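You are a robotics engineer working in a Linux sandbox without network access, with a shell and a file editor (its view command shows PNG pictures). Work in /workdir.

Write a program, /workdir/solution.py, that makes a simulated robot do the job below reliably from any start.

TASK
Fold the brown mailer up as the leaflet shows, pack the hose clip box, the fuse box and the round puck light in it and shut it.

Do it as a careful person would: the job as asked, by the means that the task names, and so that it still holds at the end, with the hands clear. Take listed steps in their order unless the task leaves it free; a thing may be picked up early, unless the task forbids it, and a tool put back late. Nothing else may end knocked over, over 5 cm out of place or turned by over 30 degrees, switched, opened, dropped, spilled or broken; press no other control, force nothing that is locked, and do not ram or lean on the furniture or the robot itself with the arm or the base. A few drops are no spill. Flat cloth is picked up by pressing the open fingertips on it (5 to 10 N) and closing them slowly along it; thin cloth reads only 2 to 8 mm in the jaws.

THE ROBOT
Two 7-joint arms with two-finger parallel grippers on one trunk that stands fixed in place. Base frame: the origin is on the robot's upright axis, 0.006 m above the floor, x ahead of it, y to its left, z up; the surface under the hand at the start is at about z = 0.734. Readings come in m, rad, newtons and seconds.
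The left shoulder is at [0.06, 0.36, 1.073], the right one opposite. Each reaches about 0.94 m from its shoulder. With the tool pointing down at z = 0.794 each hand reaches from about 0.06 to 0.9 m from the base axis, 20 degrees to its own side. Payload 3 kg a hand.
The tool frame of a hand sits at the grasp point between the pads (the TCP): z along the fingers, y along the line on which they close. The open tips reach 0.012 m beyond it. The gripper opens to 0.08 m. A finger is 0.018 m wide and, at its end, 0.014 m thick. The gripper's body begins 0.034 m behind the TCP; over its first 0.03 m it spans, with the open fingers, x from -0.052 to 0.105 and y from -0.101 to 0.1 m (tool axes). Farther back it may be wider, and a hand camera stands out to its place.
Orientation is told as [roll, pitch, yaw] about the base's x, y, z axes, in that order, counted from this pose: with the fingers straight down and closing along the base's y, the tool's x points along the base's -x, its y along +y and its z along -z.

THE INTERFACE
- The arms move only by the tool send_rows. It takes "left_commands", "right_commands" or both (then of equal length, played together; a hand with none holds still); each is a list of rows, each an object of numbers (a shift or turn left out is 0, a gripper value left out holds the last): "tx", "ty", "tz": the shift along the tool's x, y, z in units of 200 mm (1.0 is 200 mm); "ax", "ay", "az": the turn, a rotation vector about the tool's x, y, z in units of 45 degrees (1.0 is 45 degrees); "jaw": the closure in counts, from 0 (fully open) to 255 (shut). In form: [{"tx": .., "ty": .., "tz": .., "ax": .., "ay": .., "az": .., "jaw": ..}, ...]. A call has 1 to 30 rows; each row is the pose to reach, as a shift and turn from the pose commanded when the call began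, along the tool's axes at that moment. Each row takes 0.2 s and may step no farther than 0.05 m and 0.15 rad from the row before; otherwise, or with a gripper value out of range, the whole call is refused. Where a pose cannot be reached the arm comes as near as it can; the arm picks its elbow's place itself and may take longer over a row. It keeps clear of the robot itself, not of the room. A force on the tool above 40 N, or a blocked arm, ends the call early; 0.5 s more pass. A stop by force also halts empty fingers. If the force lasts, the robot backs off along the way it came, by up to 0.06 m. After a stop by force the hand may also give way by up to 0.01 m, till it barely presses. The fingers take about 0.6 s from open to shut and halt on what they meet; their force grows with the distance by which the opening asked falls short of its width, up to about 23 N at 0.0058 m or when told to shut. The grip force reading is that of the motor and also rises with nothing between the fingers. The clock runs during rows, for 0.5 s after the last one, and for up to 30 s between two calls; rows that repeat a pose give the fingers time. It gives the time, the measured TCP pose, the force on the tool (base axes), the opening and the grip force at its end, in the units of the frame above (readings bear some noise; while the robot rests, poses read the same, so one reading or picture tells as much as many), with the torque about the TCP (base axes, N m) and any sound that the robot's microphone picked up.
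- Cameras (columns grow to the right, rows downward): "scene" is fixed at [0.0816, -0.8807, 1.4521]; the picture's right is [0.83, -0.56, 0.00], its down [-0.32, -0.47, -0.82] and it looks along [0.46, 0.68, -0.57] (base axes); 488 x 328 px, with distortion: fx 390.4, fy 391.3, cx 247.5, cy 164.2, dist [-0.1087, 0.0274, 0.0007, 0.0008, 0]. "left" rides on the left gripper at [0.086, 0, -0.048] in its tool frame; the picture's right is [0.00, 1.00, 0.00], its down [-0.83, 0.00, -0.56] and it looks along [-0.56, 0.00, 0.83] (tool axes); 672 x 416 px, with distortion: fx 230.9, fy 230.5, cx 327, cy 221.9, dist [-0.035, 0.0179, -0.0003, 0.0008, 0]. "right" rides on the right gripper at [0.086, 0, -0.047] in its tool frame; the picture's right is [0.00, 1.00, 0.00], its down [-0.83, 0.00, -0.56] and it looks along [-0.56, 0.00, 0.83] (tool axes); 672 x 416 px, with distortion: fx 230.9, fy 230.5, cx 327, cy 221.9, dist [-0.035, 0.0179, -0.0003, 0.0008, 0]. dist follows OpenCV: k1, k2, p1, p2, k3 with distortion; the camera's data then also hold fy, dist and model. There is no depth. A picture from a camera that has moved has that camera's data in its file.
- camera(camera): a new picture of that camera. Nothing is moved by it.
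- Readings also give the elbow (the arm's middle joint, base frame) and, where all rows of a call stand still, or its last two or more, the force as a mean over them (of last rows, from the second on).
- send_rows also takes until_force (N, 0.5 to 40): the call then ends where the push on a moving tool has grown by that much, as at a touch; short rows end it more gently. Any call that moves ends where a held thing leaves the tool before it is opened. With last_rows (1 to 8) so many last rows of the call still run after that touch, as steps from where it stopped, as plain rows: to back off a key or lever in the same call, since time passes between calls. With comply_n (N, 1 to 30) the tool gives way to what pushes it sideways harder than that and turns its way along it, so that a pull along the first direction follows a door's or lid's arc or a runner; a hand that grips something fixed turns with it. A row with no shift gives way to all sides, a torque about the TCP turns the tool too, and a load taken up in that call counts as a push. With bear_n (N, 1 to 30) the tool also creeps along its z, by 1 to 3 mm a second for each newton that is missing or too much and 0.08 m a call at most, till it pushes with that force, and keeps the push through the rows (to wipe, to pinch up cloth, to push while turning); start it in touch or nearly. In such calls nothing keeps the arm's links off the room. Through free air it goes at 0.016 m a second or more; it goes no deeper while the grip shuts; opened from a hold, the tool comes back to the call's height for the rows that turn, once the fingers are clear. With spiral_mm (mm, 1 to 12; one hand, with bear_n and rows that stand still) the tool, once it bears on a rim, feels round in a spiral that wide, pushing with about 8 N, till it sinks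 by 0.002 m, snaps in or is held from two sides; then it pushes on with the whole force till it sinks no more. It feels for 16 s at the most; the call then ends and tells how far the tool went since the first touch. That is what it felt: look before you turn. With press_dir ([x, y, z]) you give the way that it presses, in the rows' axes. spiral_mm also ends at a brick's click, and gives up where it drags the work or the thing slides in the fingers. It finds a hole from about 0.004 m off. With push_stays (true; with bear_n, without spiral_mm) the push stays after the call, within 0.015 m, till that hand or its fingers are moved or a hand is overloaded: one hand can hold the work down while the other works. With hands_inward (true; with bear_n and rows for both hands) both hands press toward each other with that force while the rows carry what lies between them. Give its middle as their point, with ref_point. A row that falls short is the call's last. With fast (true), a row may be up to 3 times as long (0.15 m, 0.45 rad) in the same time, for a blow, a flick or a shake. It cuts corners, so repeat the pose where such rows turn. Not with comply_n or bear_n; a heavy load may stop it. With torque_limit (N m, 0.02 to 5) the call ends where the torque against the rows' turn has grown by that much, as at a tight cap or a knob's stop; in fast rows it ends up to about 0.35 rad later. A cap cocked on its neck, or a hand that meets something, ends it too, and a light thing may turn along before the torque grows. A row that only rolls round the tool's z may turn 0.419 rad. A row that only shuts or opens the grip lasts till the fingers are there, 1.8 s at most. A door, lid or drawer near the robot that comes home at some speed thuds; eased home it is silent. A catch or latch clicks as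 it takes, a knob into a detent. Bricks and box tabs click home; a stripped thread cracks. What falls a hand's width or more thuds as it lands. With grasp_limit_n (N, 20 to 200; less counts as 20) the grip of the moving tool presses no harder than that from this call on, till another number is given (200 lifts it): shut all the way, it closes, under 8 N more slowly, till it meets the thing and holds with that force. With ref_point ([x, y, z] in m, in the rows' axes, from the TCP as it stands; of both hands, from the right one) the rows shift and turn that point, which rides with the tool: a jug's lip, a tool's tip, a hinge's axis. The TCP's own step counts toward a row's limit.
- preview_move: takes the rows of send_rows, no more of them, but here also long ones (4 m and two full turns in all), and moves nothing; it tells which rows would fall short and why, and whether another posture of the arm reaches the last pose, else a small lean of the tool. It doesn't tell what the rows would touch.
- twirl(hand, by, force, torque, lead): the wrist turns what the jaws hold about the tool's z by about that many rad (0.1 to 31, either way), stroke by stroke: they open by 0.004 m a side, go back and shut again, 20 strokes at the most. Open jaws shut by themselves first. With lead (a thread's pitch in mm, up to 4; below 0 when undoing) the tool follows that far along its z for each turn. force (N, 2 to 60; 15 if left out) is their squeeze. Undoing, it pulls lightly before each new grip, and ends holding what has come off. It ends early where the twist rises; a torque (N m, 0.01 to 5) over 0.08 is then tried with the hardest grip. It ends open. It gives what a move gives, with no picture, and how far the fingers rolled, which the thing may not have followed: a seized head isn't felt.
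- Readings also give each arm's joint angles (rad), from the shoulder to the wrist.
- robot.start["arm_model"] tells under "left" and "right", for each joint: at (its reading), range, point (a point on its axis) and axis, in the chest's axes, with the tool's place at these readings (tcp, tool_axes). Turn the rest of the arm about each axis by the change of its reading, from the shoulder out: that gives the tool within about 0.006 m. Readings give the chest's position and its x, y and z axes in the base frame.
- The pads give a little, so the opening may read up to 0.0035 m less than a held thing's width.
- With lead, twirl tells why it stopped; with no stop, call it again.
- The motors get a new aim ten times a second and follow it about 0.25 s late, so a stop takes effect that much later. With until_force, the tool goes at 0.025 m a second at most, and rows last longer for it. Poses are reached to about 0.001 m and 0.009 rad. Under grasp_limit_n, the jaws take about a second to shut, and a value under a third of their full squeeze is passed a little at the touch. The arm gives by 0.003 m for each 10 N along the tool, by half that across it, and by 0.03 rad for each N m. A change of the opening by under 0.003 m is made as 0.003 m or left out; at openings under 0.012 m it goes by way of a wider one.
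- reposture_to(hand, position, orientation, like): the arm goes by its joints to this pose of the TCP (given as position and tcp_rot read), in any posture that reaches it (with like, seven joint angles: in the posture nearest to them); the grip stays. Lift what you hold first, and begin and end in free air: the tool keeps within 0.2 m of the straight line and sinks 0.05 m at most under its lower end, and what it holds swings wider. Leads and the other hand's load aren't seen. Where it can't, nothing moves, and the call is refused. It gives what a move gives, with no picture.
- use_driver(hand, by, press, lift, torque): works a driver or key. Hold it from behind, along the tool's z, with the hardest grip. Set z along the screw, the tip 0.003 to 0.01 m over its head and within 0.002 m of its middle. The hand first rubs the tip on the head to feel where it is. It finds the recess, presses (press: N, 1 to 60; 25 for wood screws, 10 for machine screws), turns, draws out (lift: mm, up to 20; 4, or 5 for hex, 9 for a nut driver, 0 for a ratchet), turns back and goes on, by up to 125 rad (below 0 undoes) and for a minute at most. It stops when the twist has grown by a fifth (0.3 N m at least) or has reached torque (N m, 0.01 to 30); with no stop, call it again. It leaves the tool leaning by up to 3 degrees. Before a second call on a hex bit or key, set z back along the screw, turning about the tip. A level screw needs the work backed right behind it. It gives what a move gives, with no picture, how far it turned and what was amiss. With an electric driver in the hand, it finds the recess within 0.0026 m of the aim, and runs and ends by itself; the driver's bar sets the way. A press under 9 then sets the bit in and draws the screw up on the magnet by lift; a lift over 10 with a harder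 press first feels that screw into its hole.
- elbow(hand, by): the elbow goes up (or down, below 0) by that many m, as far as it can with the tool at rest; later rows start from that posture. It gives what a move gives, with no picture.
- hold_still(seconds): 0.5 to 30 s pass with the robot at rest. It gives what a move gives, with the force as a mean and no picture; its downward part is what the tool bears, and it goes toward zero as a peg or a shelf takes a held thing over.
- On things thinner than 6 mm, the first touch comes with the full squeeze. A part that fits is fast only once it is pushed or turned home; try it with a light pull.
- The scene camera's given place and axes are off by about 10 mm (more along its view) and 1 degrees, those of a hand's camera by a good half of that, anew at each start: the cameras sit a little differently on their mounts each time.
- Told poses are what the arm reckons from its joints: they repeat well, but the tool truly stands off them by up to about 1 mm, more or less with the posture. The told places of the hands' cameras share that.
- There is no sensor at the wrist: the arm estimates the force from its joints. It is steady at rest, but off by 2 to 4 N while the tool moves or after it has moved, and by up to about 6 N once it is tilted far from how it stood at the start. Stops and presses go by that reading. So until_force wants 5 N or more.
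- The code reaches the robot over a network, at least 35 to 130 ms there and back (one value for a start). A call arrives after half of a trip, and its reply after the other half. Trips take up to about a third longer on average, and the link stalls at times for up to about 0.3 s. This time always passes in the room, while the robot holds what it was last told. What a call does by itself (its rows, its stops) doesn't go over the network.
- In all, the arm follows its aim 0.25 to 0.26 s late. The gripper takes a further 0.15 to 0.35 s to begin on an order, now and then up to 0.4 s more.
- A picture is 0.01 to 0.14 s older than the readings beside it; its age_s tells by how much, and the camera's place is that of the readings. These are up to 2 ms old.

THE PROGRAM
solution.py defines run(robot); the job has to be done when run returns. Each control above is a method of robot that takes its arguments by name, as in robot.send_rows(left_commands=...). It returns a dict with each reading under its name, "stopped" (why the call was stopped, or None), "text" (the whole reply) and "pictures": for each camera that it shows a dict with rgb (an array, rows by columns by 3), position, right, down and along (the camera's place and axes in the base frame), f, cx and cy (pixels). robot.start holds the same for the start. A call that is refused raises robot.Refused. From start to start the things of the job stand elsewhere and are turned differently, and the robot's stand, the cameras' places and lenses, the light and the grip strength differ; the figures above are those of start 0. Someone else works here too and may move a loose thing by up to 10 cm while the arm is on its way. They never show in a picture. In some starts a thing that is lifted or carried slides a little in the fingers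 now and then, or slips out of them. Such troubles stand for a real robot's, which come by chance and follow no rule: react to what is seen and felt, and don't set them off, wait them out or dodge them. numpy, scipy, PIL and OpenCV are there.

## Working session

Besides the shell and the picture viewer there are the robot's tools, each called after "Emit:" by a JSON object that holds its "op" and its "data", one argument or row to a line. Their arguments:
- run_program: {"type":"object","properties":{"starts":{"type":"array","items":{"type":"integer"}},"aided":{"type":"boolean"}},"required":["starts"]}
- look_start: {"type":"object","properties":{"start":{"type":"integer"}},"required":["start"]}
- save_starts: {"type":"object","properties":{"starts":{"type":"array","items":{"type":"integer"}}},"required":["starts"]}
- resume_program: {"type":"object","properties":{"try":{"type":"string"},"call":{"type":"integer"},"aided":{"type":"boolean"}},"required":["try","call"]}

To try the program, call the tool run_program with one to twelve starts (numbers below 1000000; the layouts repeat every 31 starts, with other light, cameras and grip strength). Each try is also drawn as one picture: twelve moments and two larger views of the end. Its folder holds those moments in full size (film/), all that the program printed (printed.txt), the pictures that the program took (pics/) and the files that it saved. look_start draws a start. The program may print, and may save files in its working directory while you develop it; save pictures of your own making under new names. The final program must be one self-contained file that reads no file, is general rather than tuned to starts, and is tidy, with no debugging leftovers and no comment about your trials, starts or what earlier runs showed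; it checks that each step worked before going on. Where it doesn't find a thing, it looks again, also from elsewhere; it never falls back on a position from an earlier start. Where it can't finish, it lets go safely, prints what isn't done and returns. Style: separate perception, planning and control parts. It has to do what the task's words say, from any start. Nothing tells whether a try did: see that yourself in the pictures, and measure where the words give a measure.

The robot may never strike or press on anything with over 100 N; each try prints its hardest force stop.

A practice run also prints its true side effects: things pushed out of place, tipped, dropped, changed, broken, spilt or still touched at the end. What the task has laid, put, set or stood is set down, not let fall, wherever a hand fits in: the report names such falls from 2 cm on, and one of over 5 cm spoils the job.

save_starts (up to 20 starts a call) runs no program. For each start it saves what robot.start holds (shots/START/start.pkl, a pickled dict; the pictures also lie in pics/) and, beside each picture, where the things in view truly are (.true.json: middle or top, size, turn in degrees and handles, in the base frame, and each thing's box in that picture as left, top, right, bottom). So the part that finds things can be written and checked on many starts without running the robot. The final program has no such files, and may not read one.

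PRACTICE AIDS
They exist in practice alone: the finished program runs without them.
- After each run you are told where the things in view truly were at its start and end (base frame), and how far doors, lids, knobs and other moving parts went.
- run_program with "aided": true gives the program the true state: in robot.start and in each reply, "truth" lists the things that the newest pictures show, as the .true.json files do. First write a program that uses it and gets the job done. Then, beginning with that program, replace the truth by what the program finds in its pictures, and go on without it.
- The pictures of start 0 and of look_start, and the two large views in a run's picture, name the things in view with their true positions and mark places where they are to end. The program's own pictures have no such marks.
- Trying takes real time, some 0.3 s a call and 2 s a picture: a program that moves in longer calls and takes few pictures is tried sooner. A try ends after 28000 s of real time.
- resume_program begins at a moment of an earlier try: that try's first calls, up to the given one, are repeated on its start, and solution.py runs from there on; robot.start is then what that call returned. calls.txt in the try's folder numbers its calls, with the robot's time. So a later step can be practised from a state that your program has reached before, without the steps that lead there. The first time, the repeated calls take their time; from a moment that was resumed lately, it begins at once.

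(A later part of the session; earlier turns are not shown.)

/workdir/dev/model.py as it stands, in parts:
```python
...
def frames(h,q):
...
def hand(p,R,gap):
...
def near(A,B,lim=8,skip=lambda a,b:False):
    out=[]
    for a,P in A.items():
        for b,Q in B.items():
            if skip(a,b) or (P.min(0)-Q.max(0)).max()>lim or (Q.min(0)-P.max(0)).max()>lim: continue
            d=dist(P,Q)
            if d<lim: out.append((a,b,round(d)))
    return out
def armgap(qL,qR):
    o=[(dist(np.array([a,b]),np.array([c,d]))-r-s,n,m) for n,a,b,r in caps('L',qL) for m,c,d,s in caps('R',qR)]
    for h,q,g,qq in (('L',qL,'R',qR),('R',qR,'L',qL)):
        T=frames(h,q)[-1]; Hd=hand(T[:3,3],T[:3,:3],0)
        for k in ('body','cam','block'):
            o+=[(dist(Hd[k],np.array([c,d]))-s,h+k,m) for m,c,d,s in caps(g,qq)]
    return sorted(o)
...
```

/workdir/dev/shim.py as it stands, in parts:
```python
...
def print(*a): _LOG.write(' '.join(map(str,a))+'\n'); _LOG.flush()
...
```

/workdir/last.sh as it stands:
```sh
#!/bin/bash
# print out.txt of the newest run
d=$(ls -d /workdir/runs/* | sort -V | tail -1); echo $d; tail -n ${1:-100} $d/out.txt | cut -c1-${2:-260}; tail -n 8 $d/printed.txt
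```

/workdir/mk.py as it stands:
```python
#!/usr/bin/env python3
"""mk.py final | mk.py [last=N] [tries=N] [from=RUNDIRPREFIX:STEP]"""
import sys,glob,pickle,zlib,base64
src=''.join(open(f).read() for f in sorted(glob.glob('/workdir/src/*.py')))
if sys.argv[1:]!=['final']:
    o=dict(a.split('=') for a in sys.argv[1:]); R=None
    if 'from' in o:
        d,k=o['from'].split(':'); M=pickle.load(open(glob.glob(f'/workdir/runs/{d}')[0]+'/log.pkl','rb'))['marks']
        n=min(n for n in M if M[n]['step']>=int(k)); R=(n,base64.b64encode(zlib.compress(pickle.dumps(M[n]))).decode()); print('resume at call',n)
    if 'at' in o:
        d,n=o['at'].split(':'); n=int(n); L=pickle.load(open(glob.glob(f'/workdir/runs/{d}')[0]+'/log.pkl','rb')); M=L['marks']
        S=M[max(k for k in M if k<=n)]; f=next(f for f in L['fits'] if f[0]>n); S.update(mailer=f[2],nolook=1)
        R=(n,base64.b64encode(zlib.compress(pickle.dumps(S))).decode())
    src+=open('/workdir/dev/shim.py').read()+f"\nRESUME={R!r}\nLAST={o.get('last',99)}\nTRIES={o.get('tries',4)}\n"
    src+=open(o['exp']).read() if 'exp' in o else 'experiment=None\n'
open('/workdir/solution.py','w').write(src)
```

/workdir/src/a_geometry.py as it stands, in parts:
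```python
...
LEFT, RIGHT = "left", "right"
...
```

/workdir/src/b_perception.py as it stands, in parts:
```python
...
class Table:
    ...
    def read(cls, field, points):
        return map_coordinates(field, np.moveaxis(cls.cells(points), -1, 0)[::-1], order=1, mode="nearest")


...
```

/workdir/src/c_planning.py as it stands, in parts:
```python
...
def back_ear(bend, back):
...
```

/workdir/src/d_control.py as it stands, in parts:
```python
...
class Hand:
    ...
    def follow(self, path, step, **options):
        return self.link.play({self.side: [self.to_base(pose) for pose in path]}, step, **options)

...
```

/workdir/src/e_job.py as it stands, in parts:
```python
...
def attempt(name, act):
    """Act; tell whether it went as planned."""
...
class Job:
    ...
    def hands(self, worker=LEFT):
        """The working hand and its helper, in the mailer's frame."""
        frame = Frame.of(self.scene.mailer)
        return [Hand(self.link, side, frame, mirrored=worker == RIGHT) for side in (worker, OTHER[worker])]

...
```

```bash
cd /workdir && cat dev/gaps.py; sed -n 1,200p dev/model.py | head -90
```

```text
import sys,glob,pickle; sys.path.insert(0,'/workdir/dev'); import model as K, numpy as np
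np.set_printoptions(precision=2,suppress=True,linewidth=200)
for d in sorted(glob.glob('/workdir/runs/'+sys.argv[1])):
    L=pickle.load(open(d+'/log.pkl','rb')); M=L['marks']; W={}
    for e in L['log']:
        if np.linalg.norm(np.subtract(e['left_position'],e['right_position']))>0.35: continue
        st=M[max([k for k in M if k<e['n']] or [min(M)])]['step']; g=K.armgap(e['left_joint angles'],e['right_joint angles'])[0]
        if g[0]<W.get(st,(float(sys.argv[2]),))[0]: W[st]=(g[0],g[1:3],e['n'],np.array(e['left_joint angles'])[[0,2,4,5]],np.array(e['right_joint angles'])[[0,2,4,5]])
    for st,w in W.items(): print(d[14:],st,'%.0f'%w[0],*w[1:])
"""offline geometry: Franka arms, hands, mailer; mm"""
import numpy as np, math, cv2
from scipy.spatial.transform import Rotation as Rot
from scipy.spatial import ConvexHull
R0=np.diag([-1.,1,-1])
def rot(ax,d): return Rot.from_euler(ax,d,degrees=True).as_matrix()
def att(yaw=0,tu=0,tv=0): return Rot.from_rotvec(np.radians([tv,-tu,0])).as_matrix()@rot('z',yaw)@R0
DH=[(0,333,0),(0,0,-90),(0,316,90),(82.5,0,90),(-82.5,384,-90),(0,0,90),(88,0,90)]
def std(h,q):
    s=-1 if h=='L' else 1
    return np.array([s*q[0],q[1],s*q[2],-q[3],s*q[4],q[5]+math.pi/2*0+OFF6,s*q[6]])
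OFF6=0
def frames(h,q):
    s=-1 if h=='L' else 1
    th=[s*q[0],q[1],s*q[2],-q[3],s*q[4],math.pi-q[5],s*q[6]]
    T=np.eye(4); T[:3,3]=[60,360 if h=='L' else -360,740]; out=[]
    for (a,d,al),t in zip(DH,th):
        ca,sa=math.cos(math.radians(al)),math.sin(math.radians(al)); c,s_=math.cos(t),math.sin(t)
        T=T@np.array([[c,-s_,0,a],[s_*ca,c*ca,-sa,-d*sa],[s_*sa,c*sa,ca,d*ca],[0,0,0,1]]); out.append(T)
    E=np.diag([-1.,-1,1,1]); E[2,3]=207; out.append(T@E)
    return out
LIM=np.array([[-2.86234,2.86234],[-1.72788,1.72788],[-2.86234,2.86234],[0.10472,3.03687],[-2.86234,2.86234],[-0.57596,3.12414],[-3.64774,2.07694]])
QH=np.array([0.5,0.2,0,2.2,0,0.7,0.])
def ik(h,p,R,q0=None,q3=0.):
    best=None
    for q7 in ([0,-1.6,-3,1.5] if q0 is None else [None]):
        q=QH.copy() if q0 is None else np.array(q0,float)
        if q7 is not None: q[6]=q7
        for it in range(80):
            F=frames(h,q); T=F[-1]
            e=np.r_[(p-T[:3,3])/300,Rot.from_matrix(R@T[:3,:3].T).as_rotvec()]
            J=np.array([np.r_[np.cross(f[:3,2],T[:3,3]-f[:3,3])/300,f[:3,2]] for f in F[:7]]).T*np.array([1,1,1,-1,1,-1,1])*(np.array([-1,1,-1,1,-1,1,-1]) if h=='L' else 1)
            J,e2=(J,e) if q3 is None else (np.vstack([J,[0,0,.05,0,0,0,0]]),np.r_[e,.05*(q3-q[2])])
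            dq=np.linalg.solve(J.T@J+1e-4*np.eye(7),J.T@e2); dq*=min(1,.4/np.abs(dq).max())
            q=np.clip(q+dq,LIM[:,0],LIM[:,1])
            if np.abs(dq).max()<1e-5: break
        err=np.linalg.norm(e)
        if best is None or err<best[1]-1e-4: best=(q,err)
    return best
CAPS=[('l3',2,(0,0,-220),(0,0,-70),60),('l4',3,(0,0,-60),(0,0,60),60),('l5a',4,(0,0,-310),(0,0,-210),58),('l5b',4,(0,80,-200),(0,80,-40),32),
      ('l56',4,(0,-10,0),(0,80,0),50),('l7',6,(0,0,-45),(0,0,70),46),('bump',7,(0,-30,-125),(0,-62,-125),28)]
def caps(h,q):
    F=frames(h,q); return [(n,(F[i]@[*a,1])[:3],(F[i]@[*b,1])[:3],r) for n,i,a,b,r in CAPS]
def box(x,y,z): return np.array([[a,b,c] for a in x for b in y for c in z],float)
def hand(p,R,gap):
    g=gap/2; P={}
    for s,n in ((1,'+'),(-1,'-')):
        P['tip'+n]=box((-9,9),(s*g,s*(g+14)),(-6,12))
        P['fin'+n]=np.vstack([box((-9,9),(s*(g+4),s*(g+14)),(-6,)),box((-10.5,10.5),(s*g,s*(g+26)),(-34,))])
    P['body']=np.vstack([box((-17,17),(-97,97),(-34,)),box((-22,22),(-102,102),(-42,-98)),box((-31,31),(-35,35),(-70,-104))])
    P['block']=box((-54,-26),(-11,11),(-40,-90)); P['cam']=box((73,106),(-13,13),(-44,-84))
    P['stalk']=np.vstack([box((28,),(-8,8),(-84,-100)),box((78,),(-8,8),(-62,-76))])
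    P['l7']=np.array([[45*math.cos(a),45*math.sin(a),z] for a in np.arange(12)*math.pi/6 for z in (-102,-290)])
    P['bump']=box((-28,28),(-88,-30),(-104,-150))
    return {k:v@R.T+p for k,v in P.items()}
def mirror(P): return [(u,-v) for u,v in P]
def rect(u0,u1,v0,v1): return [(u0,v0),(u1,v0),(u1,v1),(u0,v1)]
PAN={'base':(None,None,None,rect(-64,64,-103.4,103.4)),
 'F':('base',(-64,0),(0,1),rect(-131.5,-64,-101,101)),'B':('base',(64,0),(0,-1),rect(64,132,-101,101)),
 'lid':('B',(132,0),(0,-1),rect(132,256.7,-93,93)),
 'tuck':('lid',(256.7,0),(0,-1),[(256.7,88),(300,88),(313,82),(319,68),(319,-68),(313,-82),(300,-88),(256.7,-88)])}
ear=[(66,100),(66,158),(70,162),(114,162),(127,136),(130,100)]
for S,s in (('L',1),('R',-1)):
    m=(lambda P:P) if s>0 else mirror
    PAN[S+'fe']=('F',(0,s*100),(s,0),m([(-u,v) for u,v in ear])); PAN[S+'be']=('B',(0,s*100),(s,0),m(ear))
    PAN[S+'o']=('base',(0,s*103.4),(s,0),m(rect(-64,64,103.4,171.3))); PAN[S+'t']=(S+'o',(0,s*171.3),(s,0),m(rect(-60,60,171.3,178)))
    PAN[S+'i']=(S+'t',(0,s*178),(s,0),m([(-60,178),(60,178),(57,245),(-57,245)]))
    PAN[S+'w']=('lid',(0,s*92),(s,0),m([(135,92),(137,104),(146,121),(162,136),(188,152),(230,152),(251,92)]))
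def panelT(ang):
    T={}
    for n,(par,piv,ax,_) in PAN.items():
        if par is None: T[n]=(np.eye(3),np.array([0,0,1.5])); continue
        R=Rot.from_rotvec(np.r_[ax,0]*math.radians(ang.get(n,0))).as_matrix(); pv=np.r_[piv,0.]
        Rp,tp=T[par]; T[n]=(Rp@R,tp+Rp@(pv-R@pv))
    return T
def mailer(ang):
    return {n:np.array([[u,v,z] for u,v in PAN[n][3] for z in (-1.5,1.5)])@R.T+t for n,(R,t) in panelT(ang).items()}
from scipy.optimize import nnls
def dist(A,B):
    """distance between convex hulls"""
    D=(A[:,None]-B[None]).reshape(-1,3); w=1e4
    x,_=nnls(np.vstack([D.T,np.full(len(D),w)]),np.r_[0,0,0,w],maxiter=2000); return np.linalg.norm(D.T@x)
def near(A,B,lim=8,skip=lambda a,b:False):
    out=[]
    for a,P in A.items():
        for b,Q in B.items():
            if skip(a,b) or (P.min(0)-Q.max(0)).max()>lim or (Q.min(0)-P.max(0)).max()>lim: continue
            d=dist(P,Q)
            if d<lim: out.append((a,b,round(d)))
    return out
```

```bash
cd /workdir && sed -n 90,130p dev/model.py; python3 dev/gaps.py '06[35]_*' 50; python3 - <<'E'
import sys,pickle; sys.path.insert(0,'/workdir/dev'); import model as K, numpy as np
np.set_printoptions(precision=2,suppress=True,linewidth=200)
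for run in ('065_start6','063_start6'):
  L=pickle.load(open(f'/workdir/runs/{run}/log.pkl','rb'))
  for e in L['log']:
    if e['stopped'] and 'near the other' in e['stopped']:
        print(run,e['n'],e['left_joint angles'],e['right_joint angles'],K.armgap(e['left_joint angles'],e['right_joint angles'])[:4])
        H={}
        for h,s in (('L','left'),('R','right')):
            T=K.frames(h,e[s+'_joint angles'])[-1]; H[h]=K.hand(T[:3,3],T[:3,:3],1000*e[s+'_finger_gap'])
        print(K.near(H['L'],H['R'],60))
E
```

```text
    return out
def armgap(qL,qR):
    o=[(dist(np.array([a,b]),np.array([c,d]))-r-s,n,m) for n,a,b,r in caps('L',qL) for m,c,d,s in caps('R',qR)]
    for h,q,g,qq in (('L',qL,'R',qR),('R',qR,'L',qL)):
        T=frames(h,q)[-1]; Hd=hand(T[:3,3],T[:3,:3],0)
        for k in ('body','cam','block'):
            o+=[(dist(Hd[k],np.array([c,d]))-s,h+k,m) for m,c,d,s in caps(g,qq)]
    return sorted(o)
def draw(bodies,views=((180,20),(270,15),(180,89.9)),centre=(0,0,80),scale=0.8,size=(520,420),label=''):
    ims=[]
    for az,el in views:
        d=np.array([math.cos(math.radians(az))*math.cos(math.radians(el)),math.sin(math.radians(az))*math.cos(math.radians(el)),math.sin(math.radians(el))])
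        r=np.cross([0,0,1],d); r/=np.linalg.norm(r); u=np.cross(d,r)
        im=np.full((size[1],size[0],3),235,np.uint8); zb=np.full(im.shape[:2],-1e9); Y,X=np.mgrid[:size[1],:size[0]]
        for P,col in bodies:
            Q=(P-centre)@np.array([r,-u,d]).T*scale+[size[0]/2,size[1]/2,0]; hull=ConvexHull(Q)
            for s,e in zip(hull.simplices,hull.equations):
                if e[2]<1e-2: continue
                m=np.zeros(zb.shape,np.uint8); cv2.fillConvexPoly(m,np.round(Q[s,:2]).astype(np.int32),1); m=m>0
                z=np.clip(-(e[0]*X[m]+e[1]*Y[m]+e[3])/e[2],Q[s,2].min(),Q[s,2].max()); k=z>zb[m]
                yy,xx=Y[m][k],X[m][k]; zb[yy,xx]=z[k]; im[yy,xx]=np.array(col)*(0.6+0.4*(e[:3]@[-.35,-.6,.72]))
        ed=np.abs(cv2.Laplacian(np.maximum(zb,-999),cv2.CV_64F))>3; im[ed]//=2
        ims.append(im)
    cv2.putText(ims[0],label,(5,15),0,0.5,(0,0,0))
    return np.hstack(ims)
def scene(ang,hands):
    B=[(P,(90,160,210) if n[1:] not in ('fe','be','w') else (70,190,230)) for n,P in mailer(ang).items()]
    for h,x in hands.items(): B+=[(P,(220,170,150) if h=='L' else (150,210,150)) for P in hand(*x).values()]
    return B
063_start0 6 40 ('l56', 'l56') 287 [0.24 0.31 1.09 0.25] [ 1.22 -0.43  0.54  0.07]
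063_start0 12 33 ('Rbody', 'bump') 444 [ 1.09 -0.6  -0.33 -0.09] [0.09 0.4  0.55 0.62]
063_start0 14 43 ('Rbody', 'bump') 492 [ 0.41  0.45 -0.01  1.36] [-0.11  0.2   0.05  1.27]
063_start0 15 49 ('Rbody', 'l56') 560 [0.31 0.19 1.44 0.49] [-0.28  0.84 -0.33  0.43]
063_start3 12 31 ('Rbody', 'bump') 534 [ 1.04 -0.51 -0.35 -0.  ] [0.02 0.41 0.58 0.65]
063_start3 14 45 ('Rbody', 'bump') 582 [0.46 0.39 0.02 1.4 ] [-0.12  0.21  0.05  1.31]
063_start4 6 33 ('l56', 'l56') 363 [0.02 0.27 1.   0.3 ] [ 1.29 -0.52  0.61  0.3 ]
063_start4 12 33 ('Rbody', 'bump') 516 [ 0.89 -0.43 -0.13 -0.16] [0.19 0.39 0.54 0.54]
063_start4 14 43 ('Rbody', 'bump') 566 [ 0.36  0.51 -0.03  1.36] [-0.08  0.18  0.04  1.26]
063_start6 0 29 ('l56', 'l56') 55 [ 0.33  0.54 -0.94  0.31] [ 0.23  0.36 -0.08  0.79]
065_start1 12 32 ('Rbody', 'bump') 450 [ 0.7  -0.25 -1.06  0.06] [-0.3   0.79  0.4   0.59]
065_start1 14 41 ('l7', 'l56') 498 [-1.57  2.13  0.56  1.52] [-0.64  0.69  0.15  1.31]
065_start14 12 32 ('Rbody', 'bump') 456 [ 0.89 -0.41 -0.62  0.02] [-0.33  0.78  0.31  0.61]
065_start14 14 42 ('l7', 'l56') 506 [ 0.11  0.84 -0.18  1.4 ] [-0.64  0.7   0.15  1.29]
065_start20 6 50 ('Rbody', 'l7') 308 [-0.41  0.65  0.63  0.25] [ 1.15 -0.39  0.28  0.28]
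065_start20 12 31 ('Rbody', 'bump') 466 [ 0.39 -0.12 -1.41 -0.02] [-0.1   0.73  0.35  0.49]
065_start20 14 43 ('l7', 'l56') 516 [-1.56  2.1   0.57  1.53] [-0.63  0.68  0.15  1.31]
065_start20 15 43 ('Rbody', 'l56') 615 [ 0.54 -0.04  1.48  0.59] [-0.65  1.21 -0.54  0.56]
065_start26 12 31 ('Rbody', 'bump') 540 [ 0.9  -0.41 -0.76  0.04] [-0.24  0.68  0.41  0.64]
065_start26 14 41 ('l7', 'l56') 589 [ 0.1   0.85 -0.18  1.4 ] [-0.64  0.7   0.15  1.29]
065_start26 15 40 ('Rbody', 'l56') 662 [ 0.56 -0.06  1.52  0.59] [-0.65  1.22 -0.53  0.55]
065_start29 12 31 ('Rbody', 'bump') 489 [ 0.45 -0.3  -0.29 -0.21] [ 0.12  0.7  -0.03  0.6 ]
065_start29 15 49 ('Rbody', 'l56') 563 [-0.17  0.55  1.21  0.41] [-0.37  1.04 -0.65  0.54]
065_start6 323 [-0.101, 0.419, 0.749, 2.615, 0.707, -0.012, -1.616] [0.864, 0.48, -0.185, 2.351, 0.332, 0.042, 0.298] [(np.float64(58.16013446639835), 'Rbody', 'l7'), (np.float64(67.58175385285983), 'l56', 'l56'), (np.float64(84.81373705497857), 'Rbody', 'bump'), (np.float64(85.07081240877551), 'l7', 'l56')]
[('fin+', 'body', 53), ('body', 'body', 37), ('block', 'body', 35), ('l7', 'body', 49)]
063_start6 319 [0.253, 0.344, 0.452, 2.541, 1.173, 0.112, -1.976] [0.836, 0.496, -0.178, 2.339, 0.15, 0.007, 0.454] [(np.float64(54.26538667304084), 'Rbody', 'l7'), (np.float64(54.495241175138005), 'l56', 'l56'), (np.float64(72.95303973911206), 'l56', 'l5b'), (np.float64(81.63765656364052), 'Rbody', 'bump')]
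[('fin+', 'body', 49), ('body', 'body', 30), ('block', 'body', 34), ('l7', 'body', 44)]
063_start6 320 [0.253, 0.344, 0.452, 2.541, 1.171, 0.112, -1.976] [0.836, 0.494, -0.178, 2.34, 0.15, 0.007, 0.454] [(np.float64(53.91641703205363), 'Rbody', 'l7'), (np.float64(54.39328633462799), 'l56', 'l56'), (np.float64(73.05449824483577), 'l56', 'l5b'), (np.float64(81.40946439332019), 'Rbody', 'bump')]
[('fin+', 'body', 49), ('body', 'body', 30), ('block', 'body', 34), ('l7', 'body', 44)]
```

```bash
cd /workdir && cat > /tmp/blk.py <<'E'
import sys,pickle,glob; sys.path.insert(0,'/workdir/dev'); import model as K, numpy as np
np.set_printoptions(precision=2,suppress=True,linewidth=200)
def pts(h,q):
    F=K.frames(h,q); P={}
    def add(n,i,p): P[n]=(F[i]@[*p,1])[:3]
    add('elbow',3,(0,0,0))
    for z in (-260,-130,0):
        for y in (0,80): add(f'l5_{y}_{z}',4,(0,y,z))
    for z in (-45,0,70): add(f'l7_{z}',6,(0,0,z))
    for y in (-80,0,80): add(f'body{y}',7,(0,y,-70))
    add('cam',7,(86,0,-60)); add('block',7,(-45,0,-65)); add('bump',7,(0,-62,-125)); add('tcp',7,(0,0,0))
    return P
D=[];B=[];tag=[]
for d in sorted(glob.glob('/workdir/runs/0[56]*')):
    try: L=pickle.load(open(d+'/log.pkl','rb'))['log']
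    except Exception: continue
    for e in L:
        if 'left_joint angles' not in e or np.linalg.norm(np.subtract(e['left_position'],e['right_position']))>0.4: continue
        a,b=pts('L',e['left_joint angles']),pts('R',e['right_joint angles']); names=list(a)
        D.append(np.linalg.norm(np.array(list(a.values()))[:,None]-np.array(list(b.values()))[None],axis=2)); B.append('other arm' in e['text']); tag.append((d[14:],e['n'],[l[:70] for l in e['text'].split('\n') if 'other arm' in l]))
D=np.array(D);B=np.array(B); m=D[~B].min(0)
for i in np.where(B)[0]:
    x=D[i]-m; x[D[i]>230]=999; o=np.argsort(x,axis=None)[:3]
    print(tag[i],[(names[k//len(names)],names[k%len(names)],round(D[i].flat[k]),round(x.flat[k])) for k in o])
E
python3 /tmp/blk.py
```

```text
('058_start0', 545, ['right hand out of reach, approached as far as the arm can: row 1 (row ']) [('l5_0_0', 'tcp', 200, -3), ('l5_0_0', 'cam', 198, -1), ('l5_0_-130', 'body80', 206, -1)]
('058_start0', 546, ['right hand out of reach, approached as far as the arm can: row 1 (row ']) [('l5_0_0', 'tcp', 199, -3), ('l5_0_-130', 'body80', 205, -2), ('l5_0_0', 'cam', 198, -1)]
('058_start0', 547, ['right hand out of reach, approached as far as the arm can: row 1 (row ']) [('l5_0_0', 'tcp', 198, -4), ('l5_0_-130', 'body80', 204, -3), ('l5_0_0', 'cam', 197, -2)]
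('058_start0', 563, ['right hand out of reach, approached as far as the arm can: row 1 (row ']) [('l5_0_0', 'tcp', 202, -1), ('l5_0_0', 'cam', 202, 3), ('l5_0_-130', 'body80', 212, 5)]
('058_start0', 564, ['right hand out of reach, approached as far as the arm can: row 1 (row ']) [('l5_0_0', 'tcp', 203, 1), ('l5_0_0', 'cam', 203, 4), ('l5_0_-130', 'body80', 213, 6)]
('058_start0', 565, ['right hand out of reach, approached as far as the arm can: row 1 (row ']) [('l5_0_0', 'tcp', 203, 1), ('l5_0_0', 'cam', 203, 4), ('l5_0_-130', 'body80', 213, 6)]
('063_start6', 319, ['stopped in row 22 (left hand): the arm was blocked (arm near the other']) [('l7_70', 'body80', 137, 4), ('block', 'body0', 139, 4), ('body0', 'body80', 110, 4)]
('063_start6', 320, ['stopped in row 1 (left hand): the arm was blocked (arm near the other ']) [('l7_70', 'body80', 136, 3), ('block', 'body0', 139, 4), ('body0', 'body80', 110, 4)]
('065_start20', 578, ['right hand out of reach, approached as far as the arm can: row 3 (row ']) [('l5_0_-130', 'body80', 200, -6), ('l5_0_0', 'tcp', 197, -6), ('l5_0_0', 'cam', 199, 0)]
('065_start20', 615, ['right hand out of reach, approached as far as the arm can: row 2 (row ']) [('l5_0_0', 'cam', 198, -1), ('l5_0_0', 'body80', 135, 2), ('l5_0_0', 'tcp', 205, 2)]
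('065_start26', 626, ['right hand out of reach, approached as far as the arm can: row 2 (row ']) [('l5_0_0', 'cam', 200, 1), ('l5_0_0', 'tcp', 204, 1), ('l5_0_0', 'body80', 140, 7)]
('065_start26', 662, ['right hand out of reach, approached as far as the arm can: row 2 (row ']) [('l5_0_-130', 'body80', 203, -4), ('l5_0_0', 'tcp', 199, -4), ('l5_0_0', 'cam', 197, -2)]
('065_start26', 699, ['right hand out of reach, approached as far as the arm can: row 2 (row ']) [('l5_0_0', 'tcp', 200, -2), ('l5_0_0', 'cam', 197, -2), ('l5_0_-130', 'body80', 207, 0)]
('065_start6', 323, ['stopped in row 22 (left hand): the arm was blocked (arm near the other']) [('l7_70', 'body80', 139, 7), ('block', 'body0', 143, 8), ('body0', 'body80', 113, 8)]
```

```bash
cd /workdir && sed -i 's/for y in (0,80): add/for y in (-80,0,80): add/; s/x\[D\[i\]>230\]/x[D[i]>260]/' /tmp/blk.py && python3 /tmp/blk.py | grep start6; grep -B1 -A3 "^ *32[2-4]" runs/065_start6/calls.txt | cut -c1-200 | head; python3 - <<'E'
import pickle
L=pickle.load(open('/workdir/runs/065_start6/log.pkl','rb'))['log']
for e in L:
    if e['n'] in (323,324): print(e['text'][:900])
E
```

```text
('063_start6', 319, ['stopped in row 22 (left hand): the arm was blocked (arm near the other']) [('l7_70', 'body80', 137, 4), ('block', 'body0', 139, 4), ('body0', 'body80', 110, 4)]
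('063_start6', 320, ['stopped in row 1 (left hand): the arm was blocked (arm near the other ']) [('l7_70', 'body80', 136, 3), ('block', 'body0', 139, 4), ('body0', 'body80', 110, 4)]
('065_start6', 323, ['stopped in row 22 (left hand): the arm was blocked (arm near the other']) [('l5_-80_0', 'l5_80_0', 109, 4), ('l7_70', 'body80', 139, 7), ('block', 'body0', 143, 8)]
321 715.6 s send_rows
322 718.2 s send_rows
323 723.8 s send_rows
324 725.0 s send_rows
325 727.8 s send_rows
326 730.6 s send_rows
327 732.9 s send_rows
t: 723.8
left_position: [0.4189, 0.0905, 0.7977]
left_tcp_rot: [0.002, -0.349, -1.482]
left_wrist_force: [-3.7, 1.6, 14.6]
left_still pressing with: 15
left_moment: [0.34, 0.0, 0.02]
left_finger_gap: 0.0029
left_grasp_force: 33.6
left_joint angles: [-0.101, 0.419, 0.749, 2.615, 0.707, -0.012, -1.616]
left_elbow: [0.2481, 0.3231, 1.3371]
right_position: [0.5145, -0.0418, 0.8046]
right_tcp_rot: [0.108, -0.267, 0.068]
right_wrist_force: [-2.9, 0.4, -2.6]
right_moment: [-0.13, -0.34, -0.01]
right_finger_gap: 0.0264
right_grasp_force: 0.1
right_joint angles: [0.864, 0.48, -0.185, 2.351, 0.332, 0.042, 0.298]
right_elbow: [0.2131, -0.2038, 1.316]
right joints allow a turn about the tool's z of: [0.0, -5.061]
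chest position: [-0.0003, -0.0001, 1.0729]
chest axes: [[1.0, 0.0, 0.0003], [0.0, 1.0, 0.0002], [-0.0003, -0.0002, 1.0]]
stops so far: 1
stopped in row 22 (left hand): the arm was blocked (
t: 725.0
left_position: [0.4188, 0.0904, 0.7976]
left_tcp_rot: [0.004, -0.349, -1.482]
left_wrist_force: [-4.3, 1.3, 15.9]
left_still pressing with: 15
left_moment: [0.32, -0.02, 0.02]
left_finger_gap: 0.0029
left_grasp_force: 34.2
left_joint angles: [-0.103, 0.419, 0.75, 2.615, 0.707, -0.014, -1.618]
left_elbow: [0.2481, 0.3231, 1.3371]
right_position: [0.5154, -0.0415, 0.8171]
right_tcp_rot: [0.107, -0.269, 0.07]
right_wrist_force: [-2.5, 0.3, -0.6]
right_moment: [-0.1, -0.21, -0.02]
right_finger_gap: 0.0264
right_grasp_force: 0.2
right_joint angles: [0.888, 0.449, -0.215, 2.36, 0.319, 0.066, 0.307]
right_elbow: [0.206, -0.2078, 1.3229]
right joints allow a turn about the tool's z of: [0.0, -5.061]
chest position: [-0.0003, 0.0, 1.0729]
chest axes: [[1.0, 0.0, 0.0002], [0.0, 1.0, 0.0], [-0.0002, 0.0, 1.0]]
stops so far: 1
```

```bash
cd /workdir && python3 - <<'E'
s=open('/tmp/blk.py').read()
s=s.replace("        a,b=pts","        if e.get('left_still pressing with')!=15 or abs(e['right_finger_gap']-.026)>.002: continue\n        a,b=pts").replace('[:3]\n    print','[:7]\n    print').replace('(-80,0,80): add(f\'l5','(0,80): add(f\'l5')
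exec(s); print(len(D),[t[:2] for t in tag][::3])
E
```

```text
('063_start6', 319, ['stopped in row 22 (left hand): the arm was blocked (arm near the other']) [('body-80', 'tcp', 239, 2), ('block', 'tcp', 161, 2), ('body-80', 'body80', 171, 2), ('block', 'body80', 79, 2), ('tcp', 'tcp', 161, 3), ('bump', 'body80', 170, 3), ('bump', 'tcp', 258, 3)]
('063_start6', 320, ['stopped in row 1 (left hand): the arm was blocked (arm near the other ']) [('body-80', 'tcp', 239, 1), ('block', 'tcp', 161, 2), ('body-80', 'body80', 171, 2), ('block', 'body80', 79, 2), ('tcp', 'tcp', 161, 2), ('bump', 'tcp', 258, 2), ('body0', 'tcp', 191, 3)]
('065_start6', 323, ['stopped in row 22 (left hand): the arm was blocked (arm near the other']) [('body-80', 'tcp', 239, 2), ('block', 'tcp', 162, 3), ('bump', 'tcp', 258, 3), ('body-80', 'body80', 172, 3), ('block', 'body80', 80, 4), ('bump', 'body80', 171, 4), ('body-80', 'block', 256, 5)]
101 [('051_start8', 279), ('051_start8', 282), ('053_start0', 328), ('053_start0', 357), ('053_start1', 296), ('053_start1', 299), ('053_start2', 269), ('053_start2', 297), ('053_start4', 410), ('053_start4', 413), ('053_start4', 441), ('053_start5', 346), ('053_start5', 374), ('053_start5', 377), ('053_start6', 362), ('053_start6', 390), ('053_start7', 267), ('053_start7', 270), ('053_start7', 298), ('058_start0', 293), ('058_start6', 322), ('058_start6', 325), ('063_start0', 289), ('063_start3', 357), ('063_start4', 362), ('063_start4', 365), ('065_start1', 307), ('065_start1', 310), ('065_start14', 317), ('065_start20', 308), ('065_start26', 346), ('065_start26', 349), ('065_start29', 329), ('065_start6', 324)]
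```

```bash
cd /workdir && grep -H "fold_ears+11" runs/06[35]*/out.txt | cut -c6-150; python3 - <<'E'
import pickle,glob
for d in sorted(glob.glob('/workdir/runs/06[35]*'))+['/workdir/runs/058_start6']:
    L=pickle.load(open(d+'/log.pkl','rb'))['log']
    for e in L:
        if e.get('left_still pressing with')==15 and abs(e['right_finger_gap']-.026)<.002 and e['right_tcp_rot'][1]<-.2:
            print(d[14:],e['n'],e['left_position'],e['left_joint angles'],e['right_joint angles']); break
E
```

```text
063_start0/out.txt:[176] fold_ears+11.follow L(53 52 66.6) F(-0 -0 2) g26.2 |M 1 -1 -0 y-0| B=65 Lbe=147
063_start0/out.txt:[287] fold_ears+11.follow R(31 -52 59.3) F(-2 -1 -0) g26.2 |M 1 0 -0 y0| Rbe=149
063_start3/out.txt:[230] fold_ears+11.follow L(53 52 67.1) F(-2 0 1) g26.7 |M 0 -1 -0 y-0| B=64 Lbe=145
063_start3/out.txt:[356] fold_ears+11.follow R(30 -51 59.4) F(-3 -4 1) g25.7 |M 2 1 -0 y1| Rbe=147 lid=4
063_start4/out.txt:[235] fold_ears+11.follow L(54 52 66.5) F(-2 1 0) g26.4 |M 2 -1 -1 y-1| B=64 Lbe=145
063_start4/out.txt:[362] fold_ears+11.follow R(31 -52 59.4) F(-1 -1 1) g26.4 |M 2 1 -1 y1| Rbe=146
063_start6/out.txt:[192] fold_ears+11.follow L(53 52 67.3) F(-1 1 1) g26.0 |M 2 -1 -1 y-0| B=66 Lbe=147
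063_start6/out.txt:[319] fold_ears+11.follow R(26 -57 60.6) F(-3 2 -2) g25.9 |M 1 -0 -1 y-0| Rbe=139 lid=4 stopped in row 22 (left hand): the arm
065_start1/out.txt:[179] fold_ears+11.follow L(53 51 66.4) F(-1 -1 3) g26.5 |M -0 -1 -0 y0| B=65 Lbe=149
065_start1/out.txt:[307] fold_ears+11.follow R(30 -51 60.1) F(-1 -3 -0) g26.0 |M 0 1 -0 y0| Rbe=149
065_start10/out.txt:[195] fold_ears+11.follow L(53 51 68.6) F(-0 1 -1) g25.5 |M -1 1 0 y-0| B=64 Lbe=148
065_start14/out.txt:[219] fold_ears+11.follow L(53 52 66.1) F(-2 0 1) g26.1 |M 0 0 -1 y-0| B=63 Lbe=146
065_start14/out.txt:[315] fold_ears+11.follow R(30 -51 60.4) F(-2 -2 -0) g26.5 |M 2 1 -1 y1| Rbe=146 lid=4
065_start20/out.txt:[196] fold_ears+11.follow L(54 52 67.4) F(-0 2 0) g26.5 |M -0 -1 -1 y-0| B=66 Lbe=149
065_start20/out.txt:[307] fold_ears+11.follow R(30 -51 60.3) F(-1 2 0) g26.2 |M 2 0 -1 y1| Rbe=146 lid=4
065_start26/out.txt:[234] fold_ears+11.follow L(53 52 67.1) F(0 -2 2) g26.2 |M 1 -0 -1 y0| B=64 Lbe=146
065_start26/out.txt:[346] fold_ears+11.follow R(31 -51 59.6) F(-2 -2 1) g26.2 |M 2 1 -1 y1| Rbe=146 lid=4
065_start29/out.txt:[215] fold_ears+11.follow L(54 52 67.3) F(-2 2 1) g26.5 |M 2 0 -0 y-1| B=62 Lbe=144
065_start29/out.txt:[327] fold_ears+11.follow R(31 -51 59.0) F(-1 -2 1) g25.7 |M 2 1 -0 y1| Rbe=147 lid=3
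065_start6/out.txt:[196] fold_ears+11.follow L(53 52 67.8) F(-0 -0 0) g25.9 |M 1 -1 -1 y0| B=66 Lbe=148
065_start6/out.txt:[323] fold_ears+11.follow R(20 -63 60.5) F(-3 1 -3) g26.4 |M -0 -0 -1 y-0| Rbe=128 stopped in row 22 (left hand): the arm was 
063_start0 287 [0.435, 0.1429, 0.7878] [0.239, 0.332, 0.307, 2.555, 1.086, 0.246, -2.187] [1.215, 0.628, -0.426, 2.225, 0.539, 0.065, 0.454]
063_start3 356 [0.467, 0.0781, 0.8039] [0.276, 0.384, 0.349, 2.44, 0.843, 0.209, -1.796] [0.862, 0.538, -0.253, 2.272, 0.218, 0.019, 0.449]
063_start4 362 [0.4742, 0.2369, 0.7853] [0.023, 0.335, 0.269, 2.548, 0.995, 0.297, -2.246] [1.286, 0.869, -0.52, 1.812, 0.614, 0.302, 0.412]
063_start6 319 [0.4203, 0.0923, 0.7982] [0.253, 0.344, 0.452, 2.541, 1.173, 0.112, -1.976] [0.836, 0.496, -0.178, 2.339, 0.15, 0.007, 0.454]
065_start1 307 [0.4558, 0.0976, 0.801] [-0.127, 0.428, 0.668, 2.543, 0.45, 0.101, -1.543] [0.997, 0.56, -0.321, 2.248, 0.428, 0.044, 0.33]
065_start14 315 [0.4802, 0.0776, 0.7956] [-0.052, 0.487, 0.597, 2.449, 0.372, 0.117, -1.459] [0.878, 0.585, -0.258, 2.204, 0.438, 0.049, 0.237]
065_start20 307 [0.4758, 0.239, 0.8041] [-0.408, 0.323, 0.644, 2.606, 0.628, 0.246, -1.963] [1.145, 0.766, -0.387, 1.848, 0.284, 0.279, 0.63]
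065_start26 346 [0.4257, 0.1183, 0.793] [-0.141, 0.403, 0.723, 2.615, 0.775, 0.051, -1.82] [1.061, 0.562, -0.325, 2.281, 0.374, 0.021, 0.44]
065_start29 327 [0.4529, 0.3249, 0.8006] [-0.714, 0.286, 0.716, 2.677, 0.524, 0.318, -2.169] [1.339, 0.897, -0.506, 1.669, 0.335, 0.415, 0.843]
065_start6 323 [0.4189, 0.0905, 0.7977] [-0.101, 0.419, 0.749, 2.615, 0.707, -0.012, -1.616] [0.864, 0.48, -0.185, 2.351, 0.332, 0.042, 0.298]
058_start6 322 [0.4359, 0.118, 0.7978] [0.307, 0.321, 0.304, 2.538, 1.121, 0.22, -2.068] [1.026, 0.557, -0.312, 2.271, 0.305, 0.017, 0.48]
```

```bash
cd /workdir && cat > exp/ear.py <<'E'
def experiment(job,spy):
    worker, helper = job.hands(RIGHT)
    worker.follow([back_ear(a,88) for a in range(-10, 71, 10)], 12)
    for a in range(80,151,10):
        print(a); attempt('x',lambda: worker.follow([back_ear(a,88)], 12))
E
./mk.py at=065_start6:322 exp=exp/ear.py
```

```text
(no output)
```

Emit:
{"op": "resume_program", "data": {
  "try": "065_start6",
  "call": 322,
  "aided": true
}}

```text
start 6: the program ran to its end; ended at 729 s after 9 calls; force stops 0; side effects: parcel front is still touched; parcel lid is still touched; parcel right back ear is still touched; picture: runs/068_start6/film.png
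truly, at the start (base frame, m): brown mailer middle [0.423, 0.0, 0.745], turned -62.0 degrees; hose clip box middle [0.567, -0.311, 0.753], turned -10.0 degrees; brown mailer inside top [0.426, 0.002, 0.747], turned -62.0 degrees; fuse box middle [0.58, 0.318, 0.753], turned -108.0 degrees; round puck light middle [0.424, 0.33, 0.753], turned -140.0 degrees; brown mailer right back ear middle [0.568, -0.069, 0.745], turned to 0.0 degrees (shut 90.0, open 0.0); brown mailer right inner wall middle [0.522, -0.187, 0.745], turned to 0.0 degrees (shut 90.0, open 0.0); brown mailer right wall top middle [0.505, -0.155, 0.745], turned to 0.0 degrees (shut 90.0, open 0.0); brown mailer right outer wall middle [0.487, -0.122, 0.745], turned to 0.0 degrees (shut 90.0, open 0.0); brown mailer right lid wing middle [0.65, -0.013, 0.745], turned to 0.0 degrees (shut 90.0, open 0.0); brown mailer left lid wing middle [0.54, 0.195, 0.745], turned to 0.0 degrees (shut 90.0, open 0.0); brown mailer back wall middle [0.51, 0.046, 0.745], turned to -0.0 degrees (shut 90.0, open 0.0); brown mailer right front ear middle [0.398, -0.159, 0.745], turned to -0.0 degrees (shut 90.0, open 0.0); mailer leaflet middle [0.813, -0.319, 0.877], turned -106.0 degrees; brown mailer tuck flap middle [0.677, 0.134, 0.745], turned to -0.0 degrees (shut 90.0, open 0.0); brown mailer lid middle [0.595, 0.091, 0.745], turned to -0.0 degrees (shut 90.0, open 0.0)
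truly, at the end (base frame, m): brown mailer middle [0.49, 0.02, 0.745], turned -84.0 degrees; brown mailer inside top [0.494, 0.02, 0.747], turned -84.0 degrees; fuse box middle [0.71, 0.32, 0.753], turned -108.0 degrees; round puck light middle [0.412, 0.38, 0.753], turned -140.0 degrees; brown mailer right back ear middle [0.547, -0.05, 0.779], turned to 147.8 degrees (shut 90.0, open 0.0); brown mailer back wall middle [0.555, 0.026, 0.78], turned to 88.0 degrees (shut 90.0, open 0.0); brown mailer left inner wall middle [0.481, 0.116, 0.78], turned to 91.1 degrees (shut 90.0, open 0.0); brown mailer left wall top middle [0.48, 0.12, 0.814], turned to 88.3 degrees (shut 90.0, open 0.0); brown mailer left outer wall middle [0.48, 0.123, 0.78], turned to 89.6 degrees (shut 90.0, open 0.0); brown mailer front wall middle [0.427, 0.014, 0.779], turned to 90.1 degrees (shut 90.0, open 0.0); brown mailer lid middle [0.555, 0.026, 0.876], turned to 3.4 degrees (shut 90.0, open 0.0); brown mailer right lid wing middle [0.566, -0.091, 0.877], turned to -0.2 degrees (shut 90.0, open 0.0); brown mailer left back ear middle [0.516, 0.123, 0.779], turned to 89.6 degrees (shut 90.0, open 0.0); brown mailer right outer wall middle [0.504, -0.117, 0.746], turned to 0.2 degrees (shut 90.0, open 0.0); brown mailer right front ear middle [0.434, -0.115, 0.778], turned to -9.8 degrees (shut 90.0, open 0.0); brown mailer right wall top middle [0.507, -0.154, 0.746], turned to -0.1 degrees (shut 90.0, open 0.0)
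truly, parts that move: brown mailer right back ear turns from 90 (shut) to 0 (open) degrees: 0 at the start, -20.5 to 147.8 on the way, 147.8 at the end; brown mailer right inner wall turns from 90 (shut) to 0 (open) degrees: 0 at the start, 0 to 0.3 on the way, 0.1 at the end; brown mailer right wall top turns from 90 (shut) to 0 (open) degrees: 0 at the start, -0.1 to 0.1 on the way, -0.1 at the end; brown mailer right outer wall turns from 90 (shut) to 0 (open) degrees: 0 at the start, -0.6 to 0.6 on the way, 0.2 at the end; brown mailer right lid wing turns from 90 (shut) to 0 (open) degrees: 0 at the start, -0.2 to 0.3 on the way, -0.2 at the end; brown mailer left lid wing turns from 90 (shut) to 0 (open) degrees: 0 at the start, 0 to 0.1 on the way, -0 at the end; brown mailer back wall turns from 90 (shut) to 0 (open) degrees: -0 at the start, -0 to 145.1 on the way, 88 at the end; brown mailer right front ear turns from 90 (shut) to 0 (open) degrees: -0 at the start, -23.9 to 0.2 on the way, -9.8 at the end
```

```bash
cd /workdir && ./last.sh 40 200 | grep -v "^[0-9]" | sed 's/_run_module_as_main+25._run_code//'; python3 - <<'E'
import sys,pickle; sys.path.insert(0,'/workdir/dev'); import model as K, numpy as np
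for e in pickle.load(open('/workdir/runs/068_start6/log.pkl','rb'))['log']:
    print(e['n'],e['right_joint angles'],[(round(a),b,c) for a,b,c in K.armgap(e['left_joint angles'],e['right_joint angles'])[:2]])
E
```

```text
/workdir/runs/068_start6
[323]  R(10 -111 57.1) F(-2 1 -1) g26.6 |M -0 -0 0 y-0| F=91 Lbe=90 Lfe=90 Li=91 Lo=90 Lt=88 Rbe=70 Rfe=-10
[324]  R(10 -101 59.3) F(-2 0 -3) g26.6 |M -0 -0 0 y-0| Rbe=80
[325]  R(12 -91 61.8) F(-2 0 -3) g26.6 |M -0 -0 0 y-0| Rbe=90
[326]  R(13 -84 61.6) F(-3 1 -1) g26.6 |M -0 -0 -1 y-0| B=89 Rbe=99
[327]  R(14 -75 62.4) F(-4 2 -1) g26.5 |M -0 -0 -1 y-0| Rbe=110
[328]  R(16 -69 61.4) F(-2 0 -2) g26.5 |M 1 -0 -1 y-0| Rbe=119
[329]  R(20 -62 60.6) F(-2 1 -4) g26.5 |M 1 1 -1 y-0| Rbe=129 lid=5
[330]  R(25 -56 60.4) F(-4 1 -4) g26.5 |M 1 1 -1 y-0| Rbe=139
[331]  R(30 -52 60.1) F(-3 1 -3) g26.5 |M 1 1 -1 y1| Rbe=148 lid=3
323 [0.476, 0.417, 0.096, 2.372, 0.571, 0.213, -0.562] [(114, 'l56', 'l56'), (115, 'Rbody', 'l7')]
324 [0.613, 0.421, -0.01, 2.367, 0.552, 0.197, -0.302] [(99, 'l56', 'l56'), (104, 'Rbody', 'l7')]
325 [0.75, 0.429, -0.119, 2.356, 0.536, 0.188, -0.047] [(85, 'l56', 'l56'), (89, 'Rbody', 'l7')]
326 [0.813, 0.442, -0.159, 2.356, 0.524, 0.152, 0.033] [(75, 'l56', 'l56'), (80, 'Rbody', 'l7')]
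327 [0.859, 0.454, -0.188, 2.354, 0.459, 0.12, 0.161] [(68, 'l56', 'l56'), (69, 'Rbody', 'l7')]
328 [0.843, 0.464, -0.169, 2.356, 0.38, 0.075, 0.237] [(63, 'Rbody', 'l7'), (69, 'l56', 'l56')]
329 [0.822, 0.476, -0.157, 2.354, 0.241, 0.038, 0.363] [(57, 'Rbody', 'l7'), (74, 'l56', 'l56')]
330 [0.857, 0.494, -0.183, 2.344, 0.239, 0.002, 0.38] [(53, 'Rbody', 'l7'), (71, 'l56', 'l56')]
331 [0.881, 0.515, -0.201, 2.328, 0.239, -0.024, 0.393] [(50, 'Rbody', 'l7'), (68, 'l56', 'l56')]
```

```bash
cd /workdir && grep -A52 "^== 3 " runs/065_start10/out.txt | grep -v "grip_card\|SEE1\|grip_front\|bear_down" | cut -c1-200 | head -50
```

```text
== 3 fold in the left ears @168
[176] slide_by_wall+7.play L(26 -14 54.1) F(-1 0 2) g2.8 |M 90 -40 0 y-0|
[177] slide_by_wall+10.set_gap L(26 -14 54.3) F(-0 0 -0) g44.5 |M 90 -40 0 y-0| F=83
[178] slide_by_wall+11.travel L(-6 -14 134.3) F(1 0 -0) g44.5 |M 90 -40 0 y-0|
  [184] SEE2  [540.6  -0.5   0.1] |M 0 -0 0 y-0| 248/0.98
[193] fold_ears+9.approach L(52 209 24.1) F(-0 2 1) g63.6 |M -2 1 0 y-0|
[194] fold_ears+10.creep L(53 159 26.1) F(1 2 0) g63.6 |M -2 1 0 y-0|
[195] fold_ears+11.follow L(53 51 68.6) F(-0 1 -1) g25.5 |M -1 1 0 y-0| B=64 Lbe=148
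[196] fold_ears+12.wait L(53 52 68.1) F(-0 1 -1) g25.5 R(-65 -78 53.4) F(-2 2 14) g2.8 |M -1 -0 0 y-0|
[197] fold_ears+13.follow L(31 101 72.2) F(2 0 -0) g25.5 |M -1 1 0 y-0| Lbe=86
[198] fold_ears+14.rise L(32 101 112.5) F(0 1 0) g25.5 |M -2 1 0 y-0|
[199] fold_ears+15.travel L(-21 130 110.0) F(1 -1 1) g0.0 |M -2 1 0 y-0|
[200] fold_ears+20.travel L(-93 156 93.0) F(1 1 1) g0.0 |M -2 1 0 y-0|
[201] fold_ears+21.creep L(-94 156 52.4) F(0 -0 -0) g0.0 |M -1 1 0 y-0|
[202] fold_ears+22.follow L(-31 73 53.1) F(1 2 0) g0.0 |M -1 1 0 y-0| Lfe=150
[203] fold_ears+23.wait L(-31 73 53.1) F(1 1 0) g0.0 R(-65 -78 53.0) F(-2 2 14) g2.8 |M -2 1 0 y1|
[204] fold_ears+24.follow L(-22 130 52.4) F(0 1 -0) g0.0 |M -1 1 0 y-0| Lfe=87
  [217] SEE4  [539.2   0.1   0.4] |M 1 -0 0 y-0| 489/0.95 B=64(64) Lfe=87(87) Lbe=86(86)
== 4 set the back wall upright @217
[227] nudge_back_wall+5.approach L(203 50 207.1) F(0 -0 4) g0.0 |M -1 -0 0 y1| B=64 tuck=24
[228] nudge_back_wall+6.follow L(145 49 232.7) F(-1 -0 0) g0.0 |M -0 -0 0 y1| B=86 tuck=20
[229] nudge_back_wall+7.travel L(189 40 298.5) F(-0 0 0) g0.0 |M -0 -0 0 y1|
  [239] SEE2  [538.3   0.2   0.7] |M 1 -0 0 y0| 286/0.98 B=85(86)
== 5 roll in the left wall @239
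[248] roll_side+4.approach L(-30 306 42.5) F(0 -0 -0) g65.8 |M -0 -0 0 y0|
[249] roll_side+5.creep L(-31 306 16.5) F(-1 -0 0) g65.8 |M -0 -0 0 y0|
[250] roll_side+6.find_table L(-32 306 12.1) F(1 -0 0) g65.8 |M -0 -0 0 y0| stopped in row 11 (left hand): TOUCH
[251] roll_side+8.follow L(-30 293 12.5) F(1 10 2) g64.4 |M -0 -1 0 y0|
[252] roll_side+9.follow L(-30 271 64.8) F(2 8 3) g65.0 |M -0 -1 0 y0| Li=32 Lt=15
[253] roll_side+10.follow L(-30 302 13.4) F(1 1 -1) g65.8 |M -0 -1 0 y0| Li=11 Lt=2
```

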